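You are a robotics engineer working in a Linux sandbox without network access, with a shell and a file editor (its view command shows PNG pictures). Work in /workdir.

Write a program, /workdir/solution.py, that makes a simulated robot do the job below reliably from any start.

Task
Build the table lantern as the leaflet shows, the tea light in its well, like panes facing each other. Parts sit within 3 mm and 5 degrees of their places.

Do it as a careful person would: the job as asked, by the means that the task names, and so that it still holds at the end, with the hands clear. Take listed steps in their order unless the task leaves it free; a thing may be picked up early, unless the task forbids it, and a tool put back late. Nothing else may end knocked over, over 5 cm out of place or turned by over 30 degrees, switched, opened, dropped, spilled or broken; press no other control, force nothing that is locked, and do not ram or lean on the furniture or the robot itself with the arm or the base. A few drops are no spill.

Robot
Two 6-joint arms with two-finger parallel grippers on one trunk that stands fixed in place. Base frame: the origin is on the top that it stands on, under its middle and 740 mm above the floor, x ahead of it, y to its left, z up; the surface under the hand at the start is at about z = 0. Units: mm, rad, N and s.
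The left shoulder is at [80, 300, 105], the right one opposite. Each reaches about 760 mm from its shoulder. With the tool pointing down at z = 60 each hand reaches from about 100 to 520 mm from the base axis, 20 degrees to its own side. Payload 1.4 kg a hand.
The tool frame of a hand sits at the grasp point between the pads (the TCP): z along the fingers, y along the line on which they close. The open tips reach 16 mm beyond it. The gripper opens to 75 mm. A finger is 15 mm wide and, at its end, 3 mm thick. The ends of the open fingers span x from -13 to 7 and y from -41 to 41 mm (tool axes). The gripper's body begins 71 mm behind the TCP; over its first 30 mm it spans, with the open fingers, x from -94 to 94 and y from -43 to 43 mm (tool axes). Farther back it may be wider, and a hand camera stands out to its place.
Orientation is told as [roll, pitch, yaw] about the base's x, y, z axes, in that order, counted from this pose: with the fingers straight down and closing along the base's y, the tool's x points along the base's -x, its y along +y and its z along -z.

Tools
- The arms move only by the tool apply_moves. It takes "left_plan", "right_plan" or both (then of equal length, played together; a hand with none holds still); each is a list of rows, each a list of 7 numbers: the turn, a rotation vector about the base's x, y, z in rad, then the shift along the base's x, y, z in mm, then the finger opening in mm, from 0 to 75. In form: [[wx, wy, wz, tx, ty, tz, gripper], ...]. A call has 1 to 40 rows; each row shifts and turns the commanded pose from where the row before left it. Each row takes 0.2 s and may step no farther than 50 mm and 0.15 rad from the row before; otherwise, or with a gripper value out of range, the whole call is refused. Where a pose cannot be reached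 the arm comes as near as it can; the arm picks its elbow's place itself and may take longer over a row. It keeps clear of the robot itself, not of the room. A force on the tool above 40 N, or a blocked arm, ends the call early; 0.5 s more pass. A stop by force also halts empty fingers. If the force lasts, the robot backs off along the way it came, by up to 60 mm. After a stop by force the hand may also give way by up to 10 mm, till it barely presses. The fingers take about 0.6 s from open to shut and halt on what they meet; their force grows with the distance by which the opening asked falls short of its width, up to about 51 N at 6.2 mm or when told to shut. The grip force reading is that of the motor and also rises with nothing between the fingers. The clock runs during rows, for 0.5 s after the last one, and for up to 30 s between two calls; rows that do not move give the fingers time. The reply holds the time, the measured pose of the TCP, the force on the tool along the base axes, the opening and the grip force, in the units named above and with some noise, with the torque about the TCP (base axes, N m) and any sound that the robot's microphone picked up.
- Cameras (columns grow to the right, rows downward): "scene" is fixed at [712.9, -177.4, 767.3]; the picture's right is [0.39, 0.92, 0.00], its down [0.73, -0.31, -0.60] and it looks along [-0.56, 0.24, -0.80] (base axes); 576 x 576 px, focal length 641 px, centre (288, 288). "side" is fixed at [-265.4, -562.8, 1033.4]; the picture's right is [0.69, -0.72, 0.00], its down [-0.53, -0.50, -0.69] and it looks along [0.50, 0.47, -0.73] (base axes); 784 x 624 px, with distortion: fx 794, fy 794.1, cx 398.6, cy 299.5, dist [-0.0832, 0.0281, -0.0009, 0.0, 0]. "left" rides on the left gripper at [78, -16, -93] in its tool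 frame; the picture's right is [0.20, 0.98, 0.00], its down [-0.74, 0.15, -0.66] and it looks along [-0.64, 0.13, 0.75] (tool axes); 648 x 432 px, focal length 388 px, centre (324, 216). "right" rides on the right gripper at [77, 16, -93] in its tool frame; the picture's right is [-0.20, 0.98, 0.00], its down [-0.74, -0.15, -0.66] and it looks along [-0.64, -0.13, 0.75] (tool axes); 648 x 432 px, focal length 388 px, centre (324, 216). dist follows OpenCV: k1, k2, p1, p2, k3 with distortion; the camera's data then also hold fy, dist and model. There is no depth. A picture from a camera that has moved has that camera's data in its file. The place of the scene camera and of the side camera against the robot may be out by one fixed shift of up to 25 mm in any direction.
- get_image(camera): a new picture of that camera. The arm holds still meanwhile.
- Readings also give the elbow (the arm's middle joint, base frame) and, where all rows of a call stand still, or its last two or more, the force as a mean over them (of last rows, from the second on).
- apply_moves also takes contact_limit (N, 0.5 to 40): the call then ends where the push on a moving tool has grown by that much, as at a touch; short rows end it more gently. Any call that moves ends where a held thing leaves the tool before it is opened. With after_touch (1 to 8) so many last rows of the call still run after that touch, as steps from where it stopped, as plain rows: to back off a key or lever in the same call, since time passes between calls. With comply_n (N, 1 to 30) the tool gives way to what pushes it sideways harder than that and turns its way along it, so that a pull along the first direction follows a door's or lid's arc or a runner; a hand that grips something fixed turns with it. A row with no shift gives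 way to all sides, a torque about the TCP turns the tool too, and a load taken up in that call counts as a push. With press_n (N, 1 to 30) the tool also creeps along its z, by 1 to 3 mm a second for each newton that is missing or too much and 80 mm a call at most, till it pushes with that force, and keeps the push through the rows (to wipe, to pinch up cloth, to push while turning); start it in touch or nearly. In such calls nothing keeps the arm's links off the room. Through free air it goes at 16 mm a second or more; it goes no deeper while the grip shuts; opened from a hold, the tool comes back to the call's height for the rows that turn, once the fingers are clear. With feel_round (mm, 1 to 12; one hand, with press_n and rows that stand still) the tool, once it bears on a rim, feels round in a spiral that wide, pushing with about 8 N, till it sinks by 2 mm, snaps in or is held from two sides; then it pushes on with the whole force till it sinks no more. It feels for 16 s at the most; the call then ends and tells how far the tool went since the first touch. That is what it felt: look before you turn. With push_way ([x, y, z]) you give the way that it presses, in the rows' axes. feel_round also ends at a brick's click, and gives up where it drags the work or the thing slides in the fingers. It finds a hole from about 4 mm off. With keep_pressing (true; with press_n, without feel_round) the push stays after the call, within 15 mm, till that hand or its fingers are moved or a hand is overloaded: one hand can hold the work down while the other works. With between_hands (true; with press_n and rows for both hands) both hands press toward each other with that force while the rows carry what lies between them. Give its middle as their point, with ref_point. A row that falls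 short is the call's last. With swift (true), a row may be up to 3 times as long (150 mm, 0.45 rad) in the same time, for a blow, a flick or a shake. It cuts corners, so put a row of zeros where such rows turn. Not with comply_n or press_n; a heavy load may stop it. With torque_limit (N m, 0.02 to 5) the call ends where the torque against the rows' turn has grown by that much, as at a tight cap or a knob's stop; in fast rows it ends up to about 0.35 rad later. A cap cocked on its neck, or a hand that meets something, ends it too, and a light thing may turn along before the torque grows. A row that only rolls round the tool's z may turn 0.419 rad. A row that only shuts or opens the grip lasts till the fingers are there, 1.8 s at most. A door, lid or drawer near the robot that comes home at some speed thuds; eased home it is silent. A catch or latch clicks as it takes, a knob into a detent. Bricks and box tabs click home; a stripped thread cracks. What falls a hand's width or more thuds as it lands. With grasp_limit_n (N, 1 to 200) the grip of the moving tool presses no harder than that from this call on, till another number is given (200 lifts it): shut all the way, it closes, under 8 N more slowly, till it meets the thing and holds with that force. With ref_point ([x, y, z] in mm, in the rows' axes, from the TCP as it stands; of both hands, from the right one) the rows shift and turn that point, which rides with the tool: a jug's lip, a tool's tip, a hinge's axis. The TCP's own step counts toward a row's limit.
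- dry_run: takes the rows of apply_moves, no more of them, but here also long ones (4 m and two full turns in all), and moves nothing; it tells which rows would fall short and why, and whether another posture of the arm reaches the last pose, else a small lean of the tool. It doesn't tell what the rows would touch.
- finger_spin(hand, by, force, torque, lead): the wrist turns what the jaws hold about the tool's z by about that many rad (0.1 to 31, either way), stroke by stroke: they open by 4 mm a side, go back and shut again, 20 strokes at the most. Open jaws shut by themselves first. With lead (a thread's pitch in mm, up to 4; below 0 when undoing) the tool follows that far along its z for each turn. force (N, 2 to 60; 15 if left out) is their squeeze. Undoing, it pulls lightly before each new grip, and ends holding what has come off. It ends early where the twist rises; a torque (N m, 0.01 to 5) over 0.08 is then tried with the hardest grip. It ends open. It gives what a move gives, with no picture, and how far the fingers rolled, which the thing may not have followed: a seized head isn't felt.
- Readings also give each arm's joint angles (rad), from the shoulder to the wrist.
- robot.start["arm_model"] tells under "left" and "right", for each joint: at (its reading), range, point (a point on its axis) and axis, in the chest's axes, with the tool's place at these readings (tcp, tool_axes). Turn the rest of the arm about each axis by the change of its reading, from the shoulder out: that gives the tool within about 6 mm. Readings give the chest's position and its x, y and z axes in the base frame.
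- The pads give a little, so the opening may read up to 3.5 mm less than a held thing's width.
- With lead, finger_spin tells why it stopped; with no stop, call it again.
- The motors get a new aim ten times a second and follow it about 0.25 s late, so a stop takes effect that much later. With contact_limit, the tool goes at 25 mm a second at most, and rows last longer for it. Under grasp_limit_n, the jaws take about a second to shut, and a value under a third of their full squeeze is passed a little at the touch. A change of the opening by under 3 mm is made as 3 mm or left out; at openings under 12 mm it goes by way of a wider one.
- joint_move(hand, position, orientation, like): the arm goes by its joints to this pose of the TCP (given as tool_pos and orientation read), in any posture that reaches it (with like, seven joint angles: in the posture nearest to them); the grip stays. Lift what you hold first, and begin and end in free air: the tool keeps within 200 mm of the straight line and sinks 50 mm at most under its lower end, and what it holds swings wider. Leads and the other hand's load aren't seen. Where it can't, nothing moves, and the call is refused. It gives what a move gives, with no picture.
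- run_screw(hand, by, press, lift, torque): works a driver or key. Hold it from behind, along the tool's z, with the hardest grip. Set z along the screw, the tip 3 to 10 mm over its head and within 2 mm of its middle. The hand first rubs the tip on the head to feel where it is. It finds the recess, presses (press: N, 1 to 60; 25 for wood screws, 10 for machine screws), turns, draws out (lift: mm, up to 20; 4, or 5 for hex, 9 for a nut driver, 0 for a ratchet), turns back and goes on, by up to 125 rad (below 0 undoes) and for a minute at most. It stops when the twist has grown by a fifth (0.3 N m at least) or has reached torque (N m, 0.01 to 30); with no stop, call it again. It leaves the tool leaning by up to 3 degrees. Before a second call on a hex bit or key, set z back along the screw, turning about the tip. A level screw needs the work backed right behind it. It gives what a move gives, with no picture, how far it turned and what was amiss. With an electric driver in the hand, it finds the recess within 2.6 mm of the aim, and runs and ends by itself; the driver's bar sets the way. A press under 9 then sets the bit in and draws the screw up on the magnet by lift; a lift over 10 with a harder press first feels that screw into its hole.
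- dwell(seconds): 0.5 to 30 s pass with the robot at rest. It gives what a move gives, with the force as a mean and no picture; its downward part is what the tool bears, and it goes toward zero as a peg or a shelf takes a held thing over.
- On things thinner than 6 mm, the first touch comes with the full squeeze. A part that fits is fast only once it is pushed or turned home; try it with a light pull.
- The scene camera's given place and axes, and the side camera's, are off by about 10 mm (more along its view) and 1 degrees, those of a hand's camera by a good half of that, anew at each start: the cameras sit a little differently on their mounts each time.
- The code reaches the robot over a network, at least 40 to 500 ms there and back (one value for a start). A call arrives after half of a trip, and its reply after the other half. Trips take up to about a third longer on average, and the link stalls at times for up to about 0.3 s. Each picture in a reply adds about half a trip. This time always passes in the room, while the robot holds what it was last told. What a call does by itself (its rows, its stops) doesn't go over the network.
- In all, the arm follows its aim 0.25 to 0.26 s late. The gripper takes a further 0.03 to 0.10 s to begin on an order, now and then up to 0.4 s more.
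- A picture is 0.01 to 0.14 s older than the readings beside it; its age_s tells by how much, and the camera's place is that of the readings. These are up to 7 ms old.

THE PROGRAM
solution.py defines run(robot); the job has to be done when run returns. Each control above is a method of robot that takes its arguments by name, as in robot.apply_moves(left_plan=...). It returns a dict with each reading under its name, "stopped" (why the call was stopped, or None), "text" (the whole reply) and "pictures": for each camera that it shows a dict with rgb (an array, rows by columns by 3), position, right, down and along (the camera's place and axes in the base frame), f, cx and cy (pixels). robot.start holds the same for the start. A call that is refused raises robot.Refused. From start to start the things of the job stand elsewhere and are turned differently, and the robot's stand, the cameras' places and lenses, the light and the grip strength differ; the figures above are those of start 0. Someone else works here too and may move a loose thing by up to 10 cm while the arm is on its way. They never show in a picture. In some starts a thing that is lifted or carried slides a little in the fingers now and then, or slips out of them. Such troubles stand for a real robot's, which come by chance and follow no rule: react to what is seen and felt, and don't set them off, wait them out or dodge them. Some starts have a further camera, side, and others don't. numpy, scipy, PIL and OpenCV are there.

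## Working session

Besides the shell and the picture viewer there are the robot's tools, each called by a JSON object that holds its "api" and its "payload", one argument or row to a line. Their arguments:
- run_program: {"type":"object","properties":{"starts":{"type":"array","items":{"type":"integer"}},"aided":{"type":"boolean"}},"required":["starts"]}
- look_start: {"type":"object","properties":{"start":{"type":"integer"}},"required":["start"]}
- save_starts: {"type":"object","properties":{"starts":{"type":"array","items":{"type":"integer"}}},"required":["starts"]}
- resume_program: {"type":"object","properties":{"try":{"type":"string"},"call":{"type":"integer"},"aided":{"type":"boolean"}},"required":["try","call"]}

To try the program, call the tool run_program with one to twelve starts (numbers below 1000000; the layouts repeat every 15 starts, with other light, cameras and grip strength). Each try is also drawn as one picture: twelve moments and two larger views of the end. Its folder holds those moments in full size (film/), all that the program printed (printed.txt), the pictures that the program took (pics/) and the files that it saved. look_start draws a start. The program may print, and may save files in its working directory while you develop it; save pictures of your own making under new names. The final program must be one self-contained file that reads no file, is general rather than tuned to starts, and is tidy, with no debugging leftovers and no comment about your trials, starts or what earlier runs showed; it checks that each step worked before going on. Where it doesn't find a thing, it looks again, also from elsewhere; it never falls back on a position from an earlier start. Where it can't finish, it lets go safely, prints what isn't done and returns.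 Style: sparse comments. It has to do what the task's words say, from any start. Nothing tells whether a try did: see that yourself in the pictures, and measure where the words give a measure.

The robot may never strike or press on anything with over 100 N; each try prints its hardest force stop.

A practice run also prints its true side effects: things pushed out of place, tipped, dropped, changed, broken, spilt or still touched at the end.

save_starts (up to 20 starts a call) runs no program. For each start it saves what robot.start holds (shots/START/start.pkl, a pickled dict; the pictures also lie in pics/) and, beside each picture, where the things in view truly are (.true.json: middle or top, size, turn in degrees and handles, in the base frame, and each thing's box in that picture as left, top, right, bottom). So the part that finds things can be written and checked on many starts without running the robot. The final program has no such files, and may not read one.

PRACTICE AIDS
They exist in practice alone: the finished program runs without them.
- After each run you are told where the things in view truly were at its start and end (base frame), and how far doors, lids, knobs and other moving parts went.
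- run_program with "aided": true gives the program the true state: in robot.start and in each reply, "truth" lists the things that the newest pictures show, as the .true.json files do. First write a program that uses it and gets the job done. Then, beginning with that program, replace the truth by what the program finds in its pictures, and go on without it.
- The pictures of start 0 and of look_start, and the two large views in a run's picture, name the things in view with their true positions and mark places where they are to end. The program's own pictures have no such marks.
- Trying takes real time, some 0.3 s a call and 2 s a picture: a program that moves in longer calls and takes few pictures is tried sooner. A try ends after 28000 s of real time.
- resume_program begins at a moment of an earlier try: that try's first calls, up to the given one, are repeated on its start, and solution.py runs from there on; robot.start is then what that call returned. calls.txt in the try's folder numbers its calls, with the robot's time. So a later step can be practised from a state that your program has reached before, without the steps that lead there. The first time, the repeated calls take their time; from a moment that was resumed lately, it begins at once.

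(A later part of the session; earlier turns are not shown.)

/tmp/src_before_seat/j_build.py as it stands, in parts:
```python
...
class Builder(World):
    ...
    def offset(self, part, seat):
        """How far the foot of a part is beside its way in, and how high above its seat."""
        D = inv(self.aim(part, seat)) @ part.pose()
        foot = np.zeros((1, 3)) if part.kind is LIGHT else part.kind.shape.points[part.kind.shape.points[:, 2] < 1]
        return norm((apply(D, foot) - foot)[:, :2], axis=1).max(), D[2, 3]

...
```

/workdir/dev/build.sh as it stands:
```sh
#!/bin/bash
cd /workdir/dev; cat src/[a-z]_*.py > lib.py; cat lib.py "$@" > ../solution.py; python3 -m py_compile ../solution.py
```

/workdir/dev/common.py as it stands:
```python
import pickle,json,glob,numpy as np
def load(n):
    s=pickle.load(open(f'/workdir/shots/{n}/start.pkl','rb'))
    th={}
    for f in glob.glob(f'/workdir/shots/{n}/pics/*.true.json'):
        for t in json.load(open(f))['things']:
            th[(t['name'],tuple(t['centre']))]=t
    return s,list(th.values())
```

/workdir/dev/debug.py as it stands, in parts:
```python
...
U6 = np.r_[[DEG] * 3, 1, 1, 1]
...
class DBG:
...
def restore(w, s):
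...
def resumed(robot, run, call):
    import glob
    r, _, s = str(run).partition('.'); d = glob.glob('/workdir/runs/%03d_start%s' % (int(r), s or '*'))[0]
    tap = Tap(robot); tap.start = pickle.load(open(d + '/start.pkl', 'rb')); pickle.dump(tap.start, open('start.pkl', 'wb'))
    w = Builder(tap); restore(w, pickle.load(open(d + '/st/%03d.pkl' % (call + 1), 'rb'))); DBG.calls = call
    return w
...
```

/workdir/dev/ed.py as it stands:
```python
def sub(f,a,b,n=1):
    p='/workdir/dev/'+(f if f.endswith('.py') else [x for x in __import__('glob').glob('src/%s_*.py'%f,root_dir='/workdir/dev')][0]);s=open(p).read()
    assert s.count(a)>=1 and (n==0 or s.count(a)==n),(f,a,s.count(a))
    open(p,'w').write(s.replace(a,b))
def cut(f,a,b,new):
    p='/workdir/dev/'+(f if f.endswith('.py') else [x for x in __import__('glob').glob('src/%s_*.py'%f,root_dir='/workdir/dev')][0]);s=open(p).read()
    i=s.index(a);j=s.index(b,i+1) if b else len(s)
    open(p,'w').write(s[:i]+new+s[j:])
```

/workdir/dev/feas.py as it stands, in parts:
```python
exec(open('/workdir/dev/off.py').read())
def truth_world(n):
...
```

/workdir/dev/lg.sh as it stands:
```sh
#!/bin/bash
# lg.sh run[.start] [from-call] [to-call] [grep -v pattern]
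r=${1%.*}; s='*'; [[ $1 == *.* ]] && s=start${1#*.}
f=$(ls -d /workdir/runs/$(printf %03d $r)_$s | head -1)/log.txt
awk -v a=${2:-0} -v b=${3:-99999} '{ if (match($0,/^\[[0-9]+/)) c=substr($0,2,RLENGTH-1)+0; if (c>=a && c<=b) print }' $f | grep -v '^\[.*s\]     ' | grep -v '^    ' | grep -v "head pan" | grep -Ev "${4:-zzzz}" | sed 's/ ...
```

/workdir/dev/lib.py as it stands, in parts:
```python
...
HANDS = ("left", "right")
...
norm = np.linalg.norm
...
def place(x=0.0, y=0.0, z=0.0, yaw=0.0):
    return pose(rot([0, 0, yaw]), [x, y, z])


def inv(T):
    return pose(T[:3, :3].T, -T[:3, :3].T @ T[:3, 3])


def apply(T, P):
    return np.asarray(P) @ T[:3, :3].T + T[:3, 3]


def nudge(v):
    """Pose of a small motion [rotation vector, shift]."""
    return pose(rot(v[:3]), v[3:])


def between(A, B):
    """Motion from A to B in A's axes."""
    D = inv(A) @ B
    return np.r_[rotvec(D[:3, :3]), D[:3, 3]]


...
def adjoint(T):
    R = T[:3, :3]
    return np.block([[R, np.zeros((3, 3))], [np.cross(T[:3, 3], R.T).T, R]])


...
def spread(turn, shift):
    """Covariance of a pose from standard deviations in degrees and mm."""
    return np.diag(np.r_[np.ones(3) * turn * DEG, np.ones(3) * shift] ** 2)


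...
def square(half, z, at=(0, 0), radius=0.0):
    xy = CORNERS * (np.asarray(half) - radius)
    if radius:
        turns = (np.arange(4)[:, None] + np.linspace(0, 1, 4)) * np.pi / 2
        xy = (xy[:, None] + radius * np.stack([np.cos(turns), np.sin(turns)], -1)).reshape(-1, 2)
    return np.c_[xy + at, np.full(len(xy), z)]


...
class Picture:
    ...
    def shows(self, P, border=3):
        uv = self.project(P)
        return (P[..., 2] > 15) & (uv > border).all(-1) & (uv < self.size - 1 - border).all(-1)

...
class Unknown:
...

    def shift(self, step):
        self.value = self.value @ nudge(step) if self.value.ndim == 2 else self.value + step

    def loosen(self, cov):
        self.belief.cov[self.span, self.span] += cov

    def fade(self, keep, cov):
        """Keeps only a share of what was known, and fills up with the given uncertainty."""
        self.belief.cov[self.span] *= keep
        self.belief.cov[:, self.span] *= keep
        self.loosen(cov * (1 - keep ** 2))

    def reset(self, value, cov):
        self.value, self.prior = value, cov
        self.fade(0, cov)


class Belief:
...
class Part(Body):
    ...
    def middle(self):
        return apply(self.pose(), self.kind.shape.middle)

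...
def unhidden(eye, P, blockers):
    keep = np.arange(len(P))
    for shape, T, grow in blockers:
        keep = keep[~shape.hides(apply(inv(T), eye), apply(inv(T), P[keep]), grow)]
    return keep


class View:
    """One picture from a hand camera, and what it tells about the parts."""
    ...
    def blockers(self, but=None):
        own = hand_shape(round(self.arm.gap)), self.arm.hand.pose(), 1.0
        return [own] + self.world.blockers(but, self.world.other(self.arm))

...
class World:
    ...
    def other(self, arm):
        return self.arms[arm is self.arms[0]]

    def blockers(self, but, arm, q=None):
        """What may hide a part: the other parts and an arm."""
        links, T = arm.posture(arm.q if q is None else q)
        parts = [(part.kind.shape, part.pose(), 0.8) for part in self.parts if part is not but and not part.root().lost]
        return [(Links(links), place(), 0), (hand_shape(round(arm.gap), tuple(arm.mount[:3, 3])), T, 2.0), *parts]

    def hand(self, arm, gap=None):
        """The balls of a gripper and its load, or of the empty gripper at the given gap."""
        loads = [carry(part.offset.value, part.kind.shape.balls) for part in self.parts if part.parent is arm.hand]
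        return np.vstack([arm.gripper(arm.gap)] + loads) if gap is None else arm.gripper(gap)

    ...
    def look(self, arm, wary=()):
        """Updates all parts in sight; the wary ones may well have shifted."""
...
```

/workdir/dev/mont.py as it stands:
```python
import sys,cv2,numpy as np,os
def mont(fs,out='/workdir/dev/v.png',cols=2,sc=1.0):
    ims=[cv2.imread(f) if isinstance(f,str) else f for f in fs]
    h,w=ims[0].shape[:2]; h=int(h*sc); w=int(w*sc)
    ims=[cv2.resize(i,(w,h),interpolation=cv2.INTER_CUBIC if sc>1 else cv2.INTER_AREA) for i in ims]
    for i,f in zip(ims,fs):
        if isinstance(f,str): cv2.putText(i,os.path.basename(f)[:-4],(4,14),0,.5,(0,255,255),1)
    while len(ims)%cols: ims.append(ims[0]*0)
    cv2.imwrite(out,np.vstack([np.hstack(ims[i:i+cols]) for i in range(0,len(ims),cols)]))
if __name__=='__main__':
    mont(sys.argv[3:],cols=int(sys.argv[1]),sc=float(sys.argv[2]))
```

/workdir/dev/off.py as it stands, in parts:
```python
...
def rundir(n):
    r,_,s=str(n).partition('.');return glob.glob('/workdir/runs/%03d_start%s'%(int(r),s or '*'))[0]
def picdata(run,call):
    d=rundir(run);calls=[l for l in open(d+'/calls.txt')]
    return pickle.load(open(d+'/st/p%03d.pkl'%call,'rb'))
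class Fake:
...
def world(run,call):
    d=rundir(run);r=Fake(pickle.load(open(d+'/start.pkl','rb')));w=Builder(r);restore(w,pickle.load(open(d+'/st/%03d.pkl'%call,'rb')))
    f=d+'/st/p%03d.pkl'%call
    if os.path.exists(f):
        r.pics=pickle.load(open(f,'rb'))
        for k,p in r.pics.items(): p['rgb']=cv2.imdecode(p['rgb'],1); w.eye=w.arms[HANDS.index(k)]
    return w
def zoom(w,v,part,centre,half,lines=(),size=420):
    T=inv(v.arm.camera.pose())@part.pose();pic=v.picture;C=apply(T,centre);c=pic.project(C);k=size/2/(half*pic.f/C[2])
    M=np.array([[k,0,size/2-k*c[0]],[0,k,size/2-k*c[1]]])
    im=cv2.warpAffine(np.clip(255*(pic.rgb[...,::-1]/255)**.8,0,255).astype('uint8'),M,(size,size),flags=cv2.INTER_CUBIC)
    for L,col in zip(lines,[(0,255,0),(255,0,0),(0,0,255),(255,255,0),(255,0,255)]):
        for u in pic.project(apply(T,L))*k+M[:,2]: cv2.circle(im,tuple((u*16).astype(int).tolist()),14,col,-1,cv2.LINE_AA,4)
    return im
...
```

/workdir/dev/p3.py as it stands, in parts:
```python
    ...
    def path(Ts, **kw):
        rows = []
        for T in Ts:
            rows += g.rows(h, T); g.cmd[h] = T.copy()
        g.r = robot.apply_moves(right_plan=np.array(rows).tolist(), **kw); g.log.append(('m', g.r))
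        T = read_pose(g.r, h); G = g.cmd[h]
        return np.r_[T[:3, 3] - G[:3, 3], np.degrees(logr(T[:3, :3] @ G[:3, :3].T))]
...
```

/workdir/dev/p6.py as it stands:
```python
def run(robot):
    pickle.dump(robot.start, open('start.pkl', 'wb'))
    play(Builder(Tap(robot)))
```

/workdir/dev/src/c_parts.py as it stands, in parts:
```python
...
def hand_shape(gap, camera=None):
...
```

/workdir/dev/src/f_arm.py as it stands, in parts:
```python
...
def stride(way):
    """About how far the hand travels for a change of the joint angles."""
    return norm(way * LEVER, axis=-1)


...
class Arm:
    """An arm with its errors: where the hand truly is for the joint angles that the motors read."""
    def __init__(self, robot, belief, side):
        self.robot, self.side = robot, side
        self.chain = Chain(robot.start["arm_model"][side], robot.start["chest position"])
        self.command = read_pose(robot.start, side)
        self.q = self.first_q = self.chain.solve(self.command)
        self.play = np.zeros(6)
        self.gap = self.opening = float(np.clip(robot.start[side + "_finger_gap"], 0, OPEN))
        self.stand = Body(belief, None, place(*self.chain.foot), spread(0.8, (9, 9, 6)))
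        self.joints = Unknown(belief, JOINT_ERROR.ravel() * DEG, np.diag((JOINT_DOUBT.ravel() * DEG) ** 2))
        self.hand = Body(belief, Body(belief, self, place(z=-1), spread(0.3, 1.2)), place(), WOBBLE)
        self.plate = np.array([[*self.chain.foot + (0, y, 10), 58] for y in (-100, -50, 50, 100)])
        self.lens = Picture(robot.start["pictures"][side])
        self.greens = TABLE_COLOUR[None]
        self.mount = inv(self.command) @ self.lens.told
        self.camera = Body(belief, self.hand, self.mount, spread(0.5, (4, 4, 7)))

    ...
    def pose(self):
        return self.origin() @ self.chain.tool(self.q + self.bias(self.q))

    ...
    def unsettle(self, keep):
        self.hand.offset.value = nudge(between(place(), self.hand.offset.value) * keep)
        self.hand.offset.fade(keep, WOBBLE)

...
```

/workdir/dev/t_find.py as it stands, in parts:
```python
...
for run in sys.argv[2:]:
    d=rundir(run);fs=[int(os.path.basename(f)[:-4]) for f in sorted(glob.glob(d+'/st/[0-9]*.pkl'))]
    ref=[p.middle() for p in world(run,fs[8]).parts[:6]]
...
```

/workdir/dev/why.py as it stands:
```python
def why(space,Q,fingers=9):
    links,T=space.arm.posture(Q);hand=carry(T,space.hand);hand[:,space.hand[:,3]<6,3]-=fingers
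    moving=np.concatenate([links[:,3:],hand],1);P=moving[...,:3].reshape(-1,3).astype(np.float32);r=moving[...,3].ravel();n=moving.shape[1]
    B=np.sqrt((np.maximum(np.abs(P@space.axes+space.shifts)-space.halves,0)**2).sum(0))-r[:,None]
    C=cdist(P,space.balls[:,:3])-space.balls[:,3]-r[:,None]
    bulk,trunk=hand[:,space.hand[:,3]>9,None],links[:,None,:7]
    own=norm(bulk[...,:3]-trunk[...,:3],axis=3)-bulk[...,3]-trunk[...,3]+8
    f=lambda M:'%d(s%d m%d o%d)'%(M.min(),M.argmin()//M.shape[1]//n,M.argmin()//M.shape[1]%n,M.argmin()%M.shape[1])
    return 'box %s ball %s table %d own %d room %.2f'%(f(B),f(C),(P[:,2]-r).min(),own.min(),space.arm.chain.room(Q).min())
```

```bash
cd /workdir/dev && cat > replay.py <<'E'
# replay.py run.start... : replays the survey looks with the present code
exec(open('/workdir/dev/off.py').read())
lines=[]
def log(*a): lines.append(' '.join(map(str,a)))
import re
for run in sys.argv[1:]:
    d=rundir(run);fs=sorted(int(os.path.basename(f)[:-4]) for f in glob.glob(d+'/st/[0-9]*.pkl'))
    w=world(run,fs[0]);lines.clear()
    for a in w.arms: a.stand.offset.reset(Arm(a.robot,Belief(),a.side).stand.offset.value,a.stand.offset.prior)
    for c in fs[:11]:
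        s=pickle.load(open(d+'/st/%03d.pkl'%c,'rb'))
        pics=pickle.load(open(d+'/st/p%03d.pkl'%c,'rb'));w.arms[0].robot.pics=pics
        for k,p in pics.items(): p['rgb']=cv2.imdecode(p['rgb'],1); eye=w.arms[HANDS.index(k)]
        for a,v in zip(w.arms,s['arms']):
            a.unsettle(np.exp(-stride(a.q-v['q'])/120));vars(a).update(v)
        if c==fs[4]:
            u=eye.camera.offset;i=w.belief.unknowns.index(u);u.value=s['values'][i];w.belief.cov[u.span,u.span]=s['cov'][u.span,u.span]
        DBG.calls=c;w.look(eye)
    print(run,*[(between(place(*a.chain.foot), a.stand.pose()) / U6).round(1) for a in w.arms],'chi',re.findall(r'chi(\d+)',' '.join(lines)),'lost',''.join(str(len(re.findall(r'frame|roof|base|holder|light|t pane|r pane|post$|post post',l.split('LOST:')[1]))) if 'LOST' in l else '.' for l in lines)))
E
python3 replay.py 34.49 34.44 33.34 33.35 & cat > /tmp/e.py <<'E'
from ed import *
cut('e', '    def shift(self, step):', '    def loosen', '''    def shift(self, step):
        if self.value.ndim == 1:
            self.value = self.value + step
            return
        # A pose's error is counted in its own axes, so the covariance has to turn against them.
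        F, cov = adjoint(inv(nudge(step))), self.belief.cov
        cov[self.span] = F @ cov[self.span]
        cov[:, self.span] = cov[:, self.span] @ F.T
        self.value = self.value @ nudge(step)

''')
sub('f', "spread(0.8, (9, 9, 6))", "spread((0.5, 0.9, 0.8), (13, 8, 5))")
E
sleep 3; PYTHONPATH=. python3 /tmp/e.py && ./build.sh debug.py p6.py; python3 replay.py 34.49 34.44 33.34 33.35 | sed 's/^/NEW /'; wait
```

```text
  File "/workdir/dev/replay.py", line 19
    print(run,*[(between(place(*a.chain.foot), a.stand.pose()) / U6).round(1) for a in w.arms],'chi',re.findall(r'chi(\d+)',' '.join(lines)),'lost',''.join(str(len(re.findall(r'frame|roof|base|holder|light|t pane|r pane|post$|post post',l.split('LOST:')[1]))) if 'LOST' in l else '.' for l in lines)))
                                                                                                                                                                                                                                                                                                            ^
SyntaxError: unmatched ')'
  File "/workdir/dev/replay.py", line 19
    print(run,*[(between(place(*a.chain.foot), a.stand.pose()) / U6).round(1) for a in w.arms],'chi',re.findall(r'chi(\d+)',' '.join(lines)),'lost',''.join(str(len(re.findall(r'frame|roof|base|holder|light|t pane|r pane|post$|post post',l.split('LOST:')[1]))) if 'LOST' in l else '.' for l in lines)))
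                                                                                                                                                                                                                                                                                                            ^
SyntaxError: unmatched ')'
```

```bash
cd /workdir/dev && sed -i '$ s/)))$/))/' replay.py && (python3 replay.py 34.49 34.44 33.34 33.35 33.42 34.42 34.43 & python3 replay.py 34.45 34.46 34.47 34.48 34.50 34.51 34.52 34.53; wait); grep -oh "chi[0-9]*" ../runs/034_start{44,45,46,47,48,50}/log.txt | xargs
```

```text
34.49 [ 0.5 -1.1  0.2 14.2  1.4 -1.9] [ -0.2  -0.7   0.3 -12.7  -1.3   0.3] chi ['34', '38'] lost 21.........
34.44 [ 0.1 -0.3  0.1  2.2  0.4 -1. ] [ 0.2 -1.1 -0.1 -1.9 -0.8 -0.5] chi ['27'] lost 53.........
33.34 [ 0.7 -1.   0.2 12.5  1.  -3.3] [ -0.1  -0.6   0.3 -11.3  -1.2  -0.9] chi ['24'] lost 11.........
33.35 [  0.   -0.9  -0.2 -12.4  -0.9   1.3] [-0.  -0.6 -0.3 15.8  1.2 -4.3] chi [] lost 11.........
33.42 [ 0.1 -0.5  0.1 -1.4  2.5 -2.8] [-0.1 -0.8 -0.2  0.  -3.  -1.1] chi ['30'] lost 21.........
34.42 [ 0.5 -0.   0.2 -1.8  3.4 -1.9] [-0.2 -0.8 -0.3 -0.3 -3.6  0.3] chi ['20', '30'] lost 21.........
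34.43 [ 0.3  0.  -0.1  1.5 -1.8 -2. ] [ 0.3 -0.6  0.2 -0.2  2.3 -1.7] chi ['20'] lost 2..........
34.45 [ 0.3 -0.5  0.1 -1.   0.8 -1.2] [ 0.  -0.5 -0.1 -0.8 -0.5 -2.1] chi ['39'] lost 22.........
34.46 [-0.1 -0.8  0.   5.5  2.1 -3.7] [-0.2 -0.6  0.2 -7.5 -2.2 -0.3] chi ['20'] lost 531........
34.47 [ 0.2 -0.4  0.1 -2.9 -0.6 -1.4] [ 0.1 -0.3 -0.2  3.1  0.8 -0.4] chi [] lost 53.........
34.48 [ 0.2 -0.1 -0.1  6.4 -0.  -3.1] [ 0.1 -0.2  0.4 -7.9 -0.2  0.1] chi ['28'] lost 531........
34.50 [  0.1  -0.5  -0.2 -13.5  -1.1  -0.1] [-0.  -0.5 -0.3 16.1  1.2 -2.8] chi ['26'] lost 54.........
34.51 [-0.  -0.9 -0.1 -1.8  0.4  0.2] [-0.1 -0.2  0.1  3.2 -0.  -1.6] chi ['45'] lost 21.........
34.52 [-0.1 -0.3 -0.   2.3 -0.2 -0.8] [ 0.  -0.   0.2 -6.   0.4  1.9] chi ['26'] lost 1..........
34.53 [-0.1 -0.4 -0.3 -5.4 -1.8 -0.2] [-0.3 -0.4  0.1  8.7  2.4 -1.5] chi ['34', '27', '21'] lost 33.........
chi29 chi33 chi24 chi36 chi23 chi74 chi20 chi26 chi189 chi25 chi28 chi57 chi76 chi27 chi27 chi52 chi20 chi44 chi39 chi24
```

```bash
cd /workdir/dev && for s in 44 53; do c=$(grep -m1 FAILED ../runs/034_start$s/log.txt | sed 's/^\[\([0-9]*\).*/\1/'); W=200 N=12 ./lg.sh 34.$s $((c-4)) $((c+6)) 'glide|travel|fingers'; echo; done; W=150 N=30 ./lg.sh 34.46 480 700 'glide|travel|fingers|look'; echo;  W=150 N=22 ./lg.sh 34.50 460 700 'glide|travel|fingers|look'
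```

```text
[525 662s] look right pane h 0.95/37; roof 0.75/50 
[525 662s] hold: pad [0.9 -0.2 45.8] up in tool [-32.8 -0.2]
[528 672s] look right !roof 0.21/48; !top fr 0.18/70 LOST: roof
[528 672s] FAILED in deliver something isn't where it was
[529 674s] RECOVER roof held lost []
[531 678s] look left base 0.81/15; post 0.94/12; post 0.83/9; heart 0.94/12; !pane h 0.09/12; !roof 0.38/47; !top fr 0.45/81; !heart 0.35/14 LOST: roof
[533 681s] look left base 0.82/23; roof 0.77/50; top fr 0.66/55; post 0.67/8; post 0.73/7; heart 0.94/6; !pane h 0.48/15 

[30 56s] look right top fr 0.97/76; roof 0.90/17; base 0.97/30; post h 0.86/16; pane h 0.97/8; tea li 0.85/26; post 0.90/18; post 0.86/40 
[32 59s] look right top fr 0.94/66; roof 0.84/20; base 0.94/47; post h 0.81/8; pane h 0.96/17; post 0.87/21; star p 0.80/16; tea li 0.90/22 
[32 59s] FAILED in fill something isn't where it was
[32 59s] RECOVER tea light []
[32 59s] CHOOSE tea light left pad [0 -0 13] lean 9 seat [0 0 16] rt 0.5
[36 71s] look left top fr 0.99/6; base 0.98/82; post h 0.94/36; pane h 0.96/17; post 0.87/58; post 0.84/24 
[38 74s] look left top fr 0.96/71; roof 0.94/8; base 0.95/53; post h 0.91/17; pane h 0.98/8; tea li 0.87/35 

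[483 676s] hold: pad [15.5 -0 80 ] up in tool [-35.7 0 ]
[483 676s] INSERTED [0.6 -0 ] low 0
[488 682s] DELIVERED heart pane [-0.5 0.1 -0.3 -0.2 0.3 0.7] 
[488 682s] CHOOSE top frame left pad [0 53 10] lean 19 seat [0 0 130] rt 0.1
[502 705s] hold: pad [-0.7 52.9 8.9] up in tool [-14.9 -1.2]
[504 707s] hold: pad [-1 52.9 9.1] up in tool [-11.2 -1.5]
[506 713s] FAILED in deliver something isn't where it was
[507 715s] RECOVER top frame held []
[509 720s] FAILED in deliver the top frame can't be seated as it is held
[522 740s] hold: pad [-1.2 52.9 9.7] up in tool [-0.7 -1.9]
[526 743s] hold: pad [-1.2 52.9 9.6] up in tool [-0.6 -1.9]
[526 743s] INSERTED [0.4 -0.6] low 0
[531 748s] DELIVERED top frame [-0.2 -0.1 -0 -0.3 -0.4 -0.7] BACK
[531 748s] RECOVER top frame []
[531 748s] CHOOSE top frame right pad [0 53 11] lean 26 seat [0 0 130] rt 0.1
[537 764s] FAILED in fill something isn't where it was
[537 764s] RECOVER top frame []
[537 764s] CHOOSE top frame left pad [-53 0 10] lean 19 seat [0 0 130] rt 0.1
[549 788s] hold: pad [-53 -0.2 10.6] up in tool [-19.1 -0.2]
[560 805s] hold: pad [-53 -0.2 10.6] up in tool [-19.1 -0.2]
[564 807s] hold: pad [-52.9 -0.2 10.6] up in tool [-19 -0.2]
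[576 817s] hold: pad [-52.9 -0.2 10.6] up in tool [-19 -0.2]
[576 817s] INSERTED [0.2 0.3] low 0
[581 822s] DELIVERED top frame [-0 0 -0.2 0.2 -0.3 -0.1] 
[581 822s] CHOOSE roof left pad [0 0 46] lean 26 seat [0 0 138] rt 0.2
[597 846s] hold: pad [0.3 0.5 45.2] up in tool [-26 0]
[599 847s] hold: pad [0.3 0.5 45.2] up in tool [-26 0]
[600 850s] REPLY {'stopped': 'stopped in row 8 (left hand): the held thing left the tool; the commanded pose is now the measured one'}
[603 855s] RECOVER roof lost []
[605 863s] FAILED in view the right camera can't get a view

[471 661s] hold: pad [53 2.2 10.5] up in tool [-25.9 0.3]
[475 664s] hold: pad [53 2.2 10.5] up in tool [-25.9 0.3]
[481 668s] hold: pad [53 2.2 10.5] up in tool [-26 0.3]
[481 668s] INSERTED [0.5 0.4] low 0
[486 674s] DELIVERED top frame [0.1 0.1 -0 0.1 0 -0.1] 
[486 674s] CHOOSE roof right pad [0 0 46] lean 26 seat [0 0 138] rt 0.1
[500 692s] hold: pad [-0.2 0.3 45.9] up in tool [-19.9 -0.4]
[503 704s] FAILED in deliver something isn't where it was
[504 705s] RECOVER roof held []
[506 709s] FAILED in deliver the roof can't be seated as it is held
[517 728s] hold: pad [0.5 -0.8 46.4] up in tool [-2.4 -0.5]
[521 731s] hold: pad [0.5 -0.8 46.4] up in tool [-2.4 -0.5]
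[525 734s] hold: pad [0.5 -0.8 46.4] up in tool [-2.4 -0.5]
[525 734s] INSERTED [1.3 -0.6] low 0
[530 739s] DELIVERED roof [0.2 0 0 0.2 -1.1 -0.9] BACK
[530 739s] RECOVER roof []
[530 739s] CHOOSE roof right pad [0 0 46] lean 26 seat [0 0 138] rt 0.1
[541 754s] hold: pad [0.5 0.3 46.9] up in tool [-22 1.1]
[543 756s] hold: pad [1 0.4 47 ] up in tool [-17.5 2.1]
[556 783s] hold: pad [1 0.5 47.1] up in tool [-15 2.1]
[560 786s] hold: pad [1.1 0.5 47.2] up in tool [-14.9 2.1]
[565 789s] hold: pad [1.1 0.5 47.1] up in tool [-15 2]
```

```bash
cd /workdir/dev && W=170 N=14 ./lg.sh 34.50 535 546 'look'; echo; W=170 N=12 ./lg.sh 34.46 496 506 'look'; ls ../runs/034_start50/ov | awk -F. '$1>530 && $1<550' | xargs;  python3 mont.py 3 0.45 ../runs/034_start50/ov/{536,541,543}.jpg ../runs/034_start46/ov/{502,504,506}.jpg ../runs/034_start44/ov/{525,528,531}.jpg
```

```text
[535 748s] glide right z 67.3 err [0.2 0.4 -0 ] [0.2 0.3 -0.2] lead [4 1 6 -1 9 4] F [3.7, -0.8, 3.6] gap 54.5
[537 750s] glide right z 53.4 err [0.4 0.1 0.4] [0.1 0 -0.1] lead [6 6 4 -3 9 4] F [1.4, -1.5, 2.1] gap 54.5
[539 752s] fingers right 0.0 -> 24.5 53.5 moved [0 0 0.4]
[540 754s] glide right z 77.5 err [-0.1 -4.5 -9.4] [-1.3 0.5 0.3] lead [10 -7 -31 12 1 17] F [-3.0, -0.9, -9.3] gap 24.5
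[541 754s] hold: pad [0.5 0.3 46.9] up in tool [-22 1.1]
[542 756s] glide right z 79.9 err [-0.2 -2 -7 ] [-0.5 -0.1 0.9] lead [6 -6 -35 25 -2 22] F [-2.1, -2.5, -11.9] gap 24.5
[543 756s] hold: pad [1 0.4 47 ] up in tool [-17.5 2.1]
[544 758s] travel left [100 25 136] q [-0.81 -0.42 2.31 0.46 0.93 -0.68] lead [-3 -2 -9 13 -2 11] rt 3.0 dt 2.4
[546 765s] travel left [351 418 240] q [0.37 0.11 1 1.68 -0.02 -0.06] lead [7 7 -4 2 -4 9] rt 8.1 dt 6.7

[497 700s] glide left z 18.8 err [-0.6 0.6 0.3] [-0.2 -0 -0.4] lead [-4 13 3 -7 -7 -10] F [0.2, 0.4, 0.9] gap 51.0
[498 701s] glide left z 17.3 err [-0.2 0.7 -1.2] [0.2 0.1 0.3] lead [-4 10 -6 -4 -6 -5] F [-1.7, 1.8, 0.5] gap 51.0
[500 703s] fingers left 0.0 -> 25.4 45.5 moved [-0.1 -0.2 -0 ]
[501 705s] glide left z 41.5 err [-1 2.8 -8 ] [0.8 0.1 -0.2] lead [3 -16 -27 23 4 -1] F [-0.4, 1.5, -7.7] gap 25.6
[502 705s] hold: pad [-0.7 52.9 8.9] up in tool [-14.9 -1.2]
[503 707s] glide left z 47.1 err [0.3 0.9 -3.3] [-0.4 -0.5 -0 ] lead [-1 -8 -31 31 6 -1] F [-0.2, 0.6, -7.7] gap 25.4
[504 707s] hold: pad [-1 52.9 9.1] up in tool [-11.2 -1.5]
[505 713s] travel left [277 52 195] q [-0.69 0.42 0.83 1.69 -0.01 -0.09] lead [6 5 -9 3 3 -7] rt 7.2 dt 6.5
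[506 713s] FAILED in deliver something isn't where it was
532.jpg 534.jpg 536.jpg 541.jpg 543.jpg 545.jpg 548.jpg
```

View /workdir/dev/v.png

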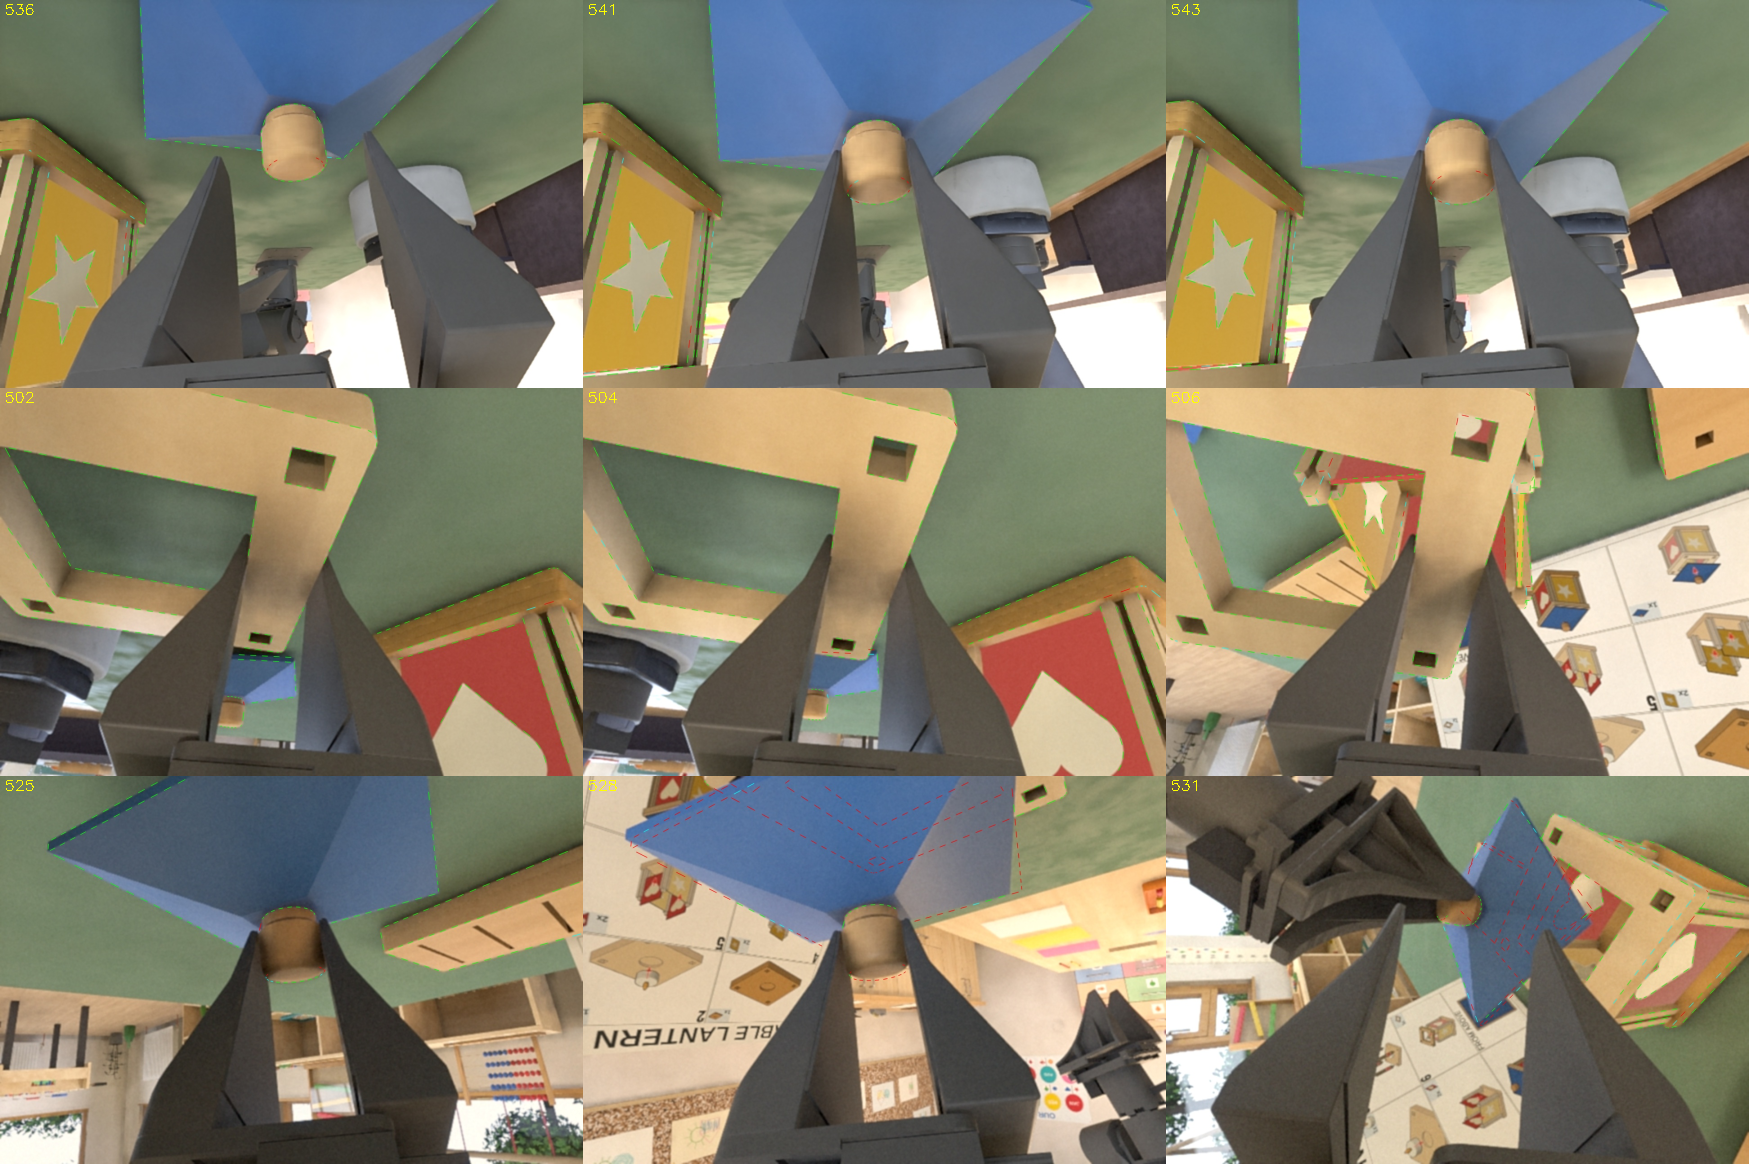

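```bash
cd /workdir/dev && cat > /tmp/b.py <<'E'
exec(open('/workdir/dev/off.py').read())
def log(*a): pass
for run,cs,k,true,half,zs in (('34.50',(536,541,543),1,(125,-138),60,(12.2,)),('34.50',(494,500),1,(125,-138),60,(12.2,)),('34.46',(495,502,504),0,(105,122),65,(16,))):
  for c in cs:
    fs=sorted(int(os.path.basename(f)[:-4]) for f in glob.glob(rundir(run)+'/st/[0-9]*.pkl'));c=min(fs,key=lambda f:abs(f-c))
    w=world(run,c);w.look(w.eye);p=w.parts[k]
    P=apply(p.pose(),square(half,zs[0]));print(run,c,p.middle().round(1),P[np.argsort(norm(P[:,:2],axis=1))].round(1).tolist())
w=world('34.50',30);print(w.roof.middle());w=world('34.46',fs[9]);print(w.frame.middle())
s=pickle.load(open(rundir('34.46')+'/start.pkl','rb'));print([k for k in s]);print(s['arm_model'].keys(),s['arm_model']['left'].keys())
E
python3 /tmp/b.py; ls ../runs/034_start46/film | head -20 | xargs; python3 mont.py 2 1.2 ../start0/pics/000_scene.png ../start0/pics/000_side.png
```

```text
34.50 536 [ 134.1 -139.5   27. ] [[81.6, -72.7, 11.6], [67.3, -191.8, 11.6], [200.7, -87.0, 10.8], [186.4, -206.2, 10.8]]
34.50 541 [ 133.2 -143.5   49.9] [[80.0, -76.3, 39.1], [66.3, -195.4, 33.1], [199.2, -89.8, 35.1], [185.5, -208.9, 29.1]]
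34.50 543 [ 133.6 -144.8   52.3] [[80.6, -76.9, 47.1], [66.4, -195.2, 32.9], [199.6, -90.4, 40.4], [185.4, -208.7, 26.2]]
34.50 493 [ 115.8 -137.1   27.6] [[63.5, -70.2, 12.1], [48.8, -189.3, 12.2], [182.6, -84.9, 11.4], [167.9, -204.0, 11.6]]
34.50 500 [ 115.9 -140.9   53.9] [[65.0, -73.6, 35.8], [50.5, -192.7, 31.6], [183.7, -88.4, 44.8], [169.2, -207.5, 40.5]]
34.46 494 [102.6 114.9   7.8] [[31.6, 56.6, 16.2], [161.0, 43.9, 15.5], [44.3, 186.0, 16.1], [173.7, 173.3, 15.3]]
34.46 502 [102.2 117.1  30.5] [[31.4, 58.8, 41.2], [160.9, 46.9, 42.6], [43.4, 188.1, 34.4], [172.8, 176.2, 35.8]]
34.46 504 [102.4 117.5  36. ] [[31.8, 59.9, 50.4], [161.2, 48.6, 53.4], [43.4, 188.4, 34.4], [172.9, 177.1, 37.5]]
[ 115.77 -138.21   27.9 ]
[102.41 114.66   7.89]
['stopped', 'text', 'clock', 'left_tool_pos', 'left_orientation', 'left_force', 'left_wrist_torque', 'left_finger_gap', 'left_grasp_force', 'left_joint angles', 'left_elbow', 'right_tool_pos', 'right_orientation', 'right_force', 'right_wrist_torque', 'right_finger_gap', 'right_grasp_force', 'right_joint angles', 'right_elbow', 'chest position', 'chest axes', 'pictures', 'arm_model']
dict_keys(['left', 'right']) dict_keys(['at', 'range', 'point', 'axis', 'slides', 'tcp', 'tool_axes'])
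00_0s.png 01_46s.png 02_82s.png 03_105s.png 04_168s.png 05_234s.png 06_322s.png 07_448s.png 08_617s.png 09_728s.png 10_857s.png 11_1000s.png
```

View /workdir/dev/v.png

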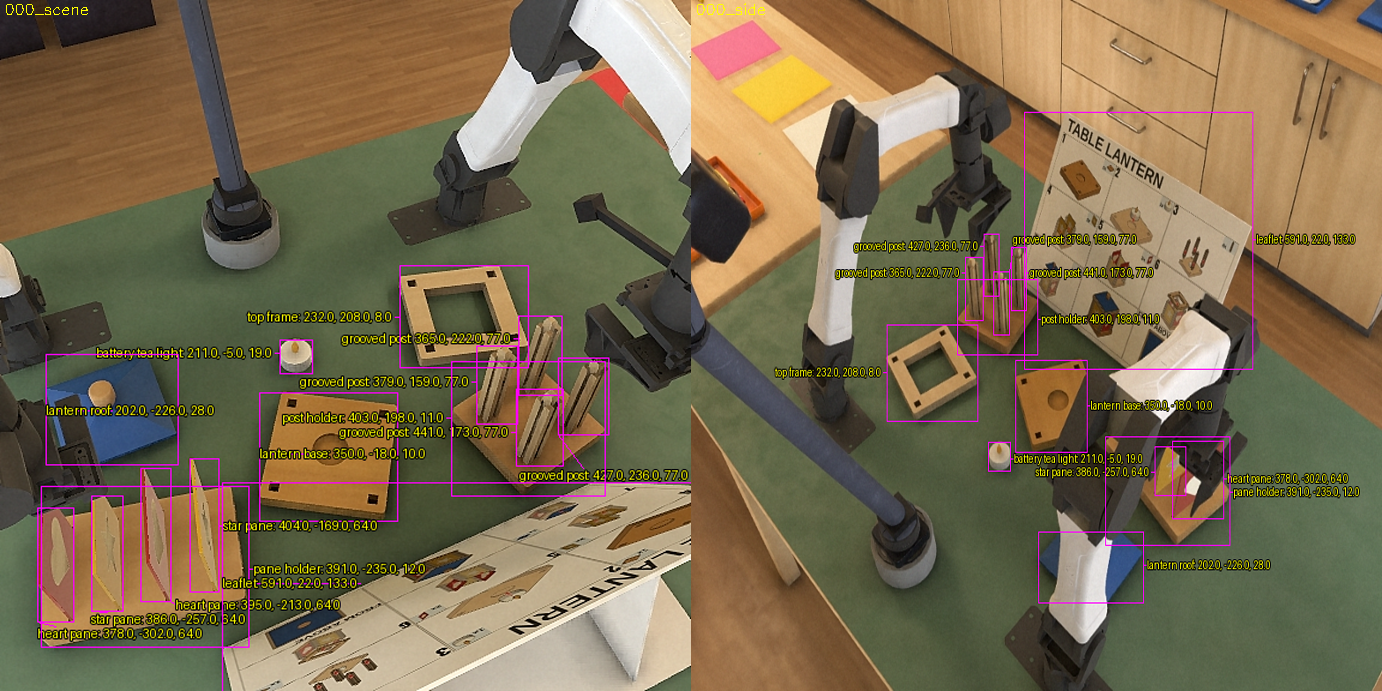

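```bash
cd /workdir/dev && cat > /tmp/b.py <<'E'
exec(open('/workdir/dev/off.py').read())
def log(*a): pass
c0=[]
for run in ('34.46','34.47','34.52','34.48'):
    fs=sorted(int(os.path.basename(f)[:-4]) for f in glob.glob(rundir(run)+'/st/[0-9]*.pkl'))
    w=world(run,fs[0])
    for c in fs[7:]:
        restore(w,pickle.load(open(rundir(run)+'/st/%03d.pkl'%c,'rb')))
        side=list(pickle.load(open(rundir(run)+'/st/p%03d.pkl'%c,'rb')))[0];eye=w.arms[HANDS.index(side)]
        for k,a in enumerate(w.arms):
            P=apply(a.stand.pose(),square((36,100),37));cam=eye.camera.pose();C=apply(inv(cam),P)
            s=P[eye.lens.shows(C)]
            n=len(unhidden(cam[:3,3],s,[(hand_shape(round(eye.gap)),eye.hand.pose(),1.)]+w.blockers(None,w.other(eye))[1:])) if len(s) else 0
            if n>=2: c0.append((norm(C.mean(0)),run,c,k,cam[2,3]))
c0.sort();print(w.arms[0].chain.foot);ims=[];last=None
for d,run,c,k,z in c0:
    if last and abs(d-last)<2: continue
    last=d;w=world(run,c);v=View(w,w.eye);a=w.arms[k];print(run,c,round(d),round(z))
    L=lambda z:np.vstack([np.linspace(p,q,12) for p,q in zip(square((36,100),z),np.roll(square((36,100),z),1,0))])
    ims.append(zoom(w,v,a.stand,[0,0,30],130,[L(37),L(0)],size=450))
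    if len(ims)==6:break
ims+=[ims[0]*0]*(6-len(ims))
cv2.imwrite('/workdir/dev/v.png',np.vstack([np.hstack(ims[:3]),np.hstack(ims[3:])]))
E
python3 /tmp/b.py
```

```text
[ 60.  299.9   0. ]
34.47 527 245 104
34.47 525 268 133
34.48 505 314 131
34.48 500 317 120
34.46 597 330 130
34.46 589 332 120
```

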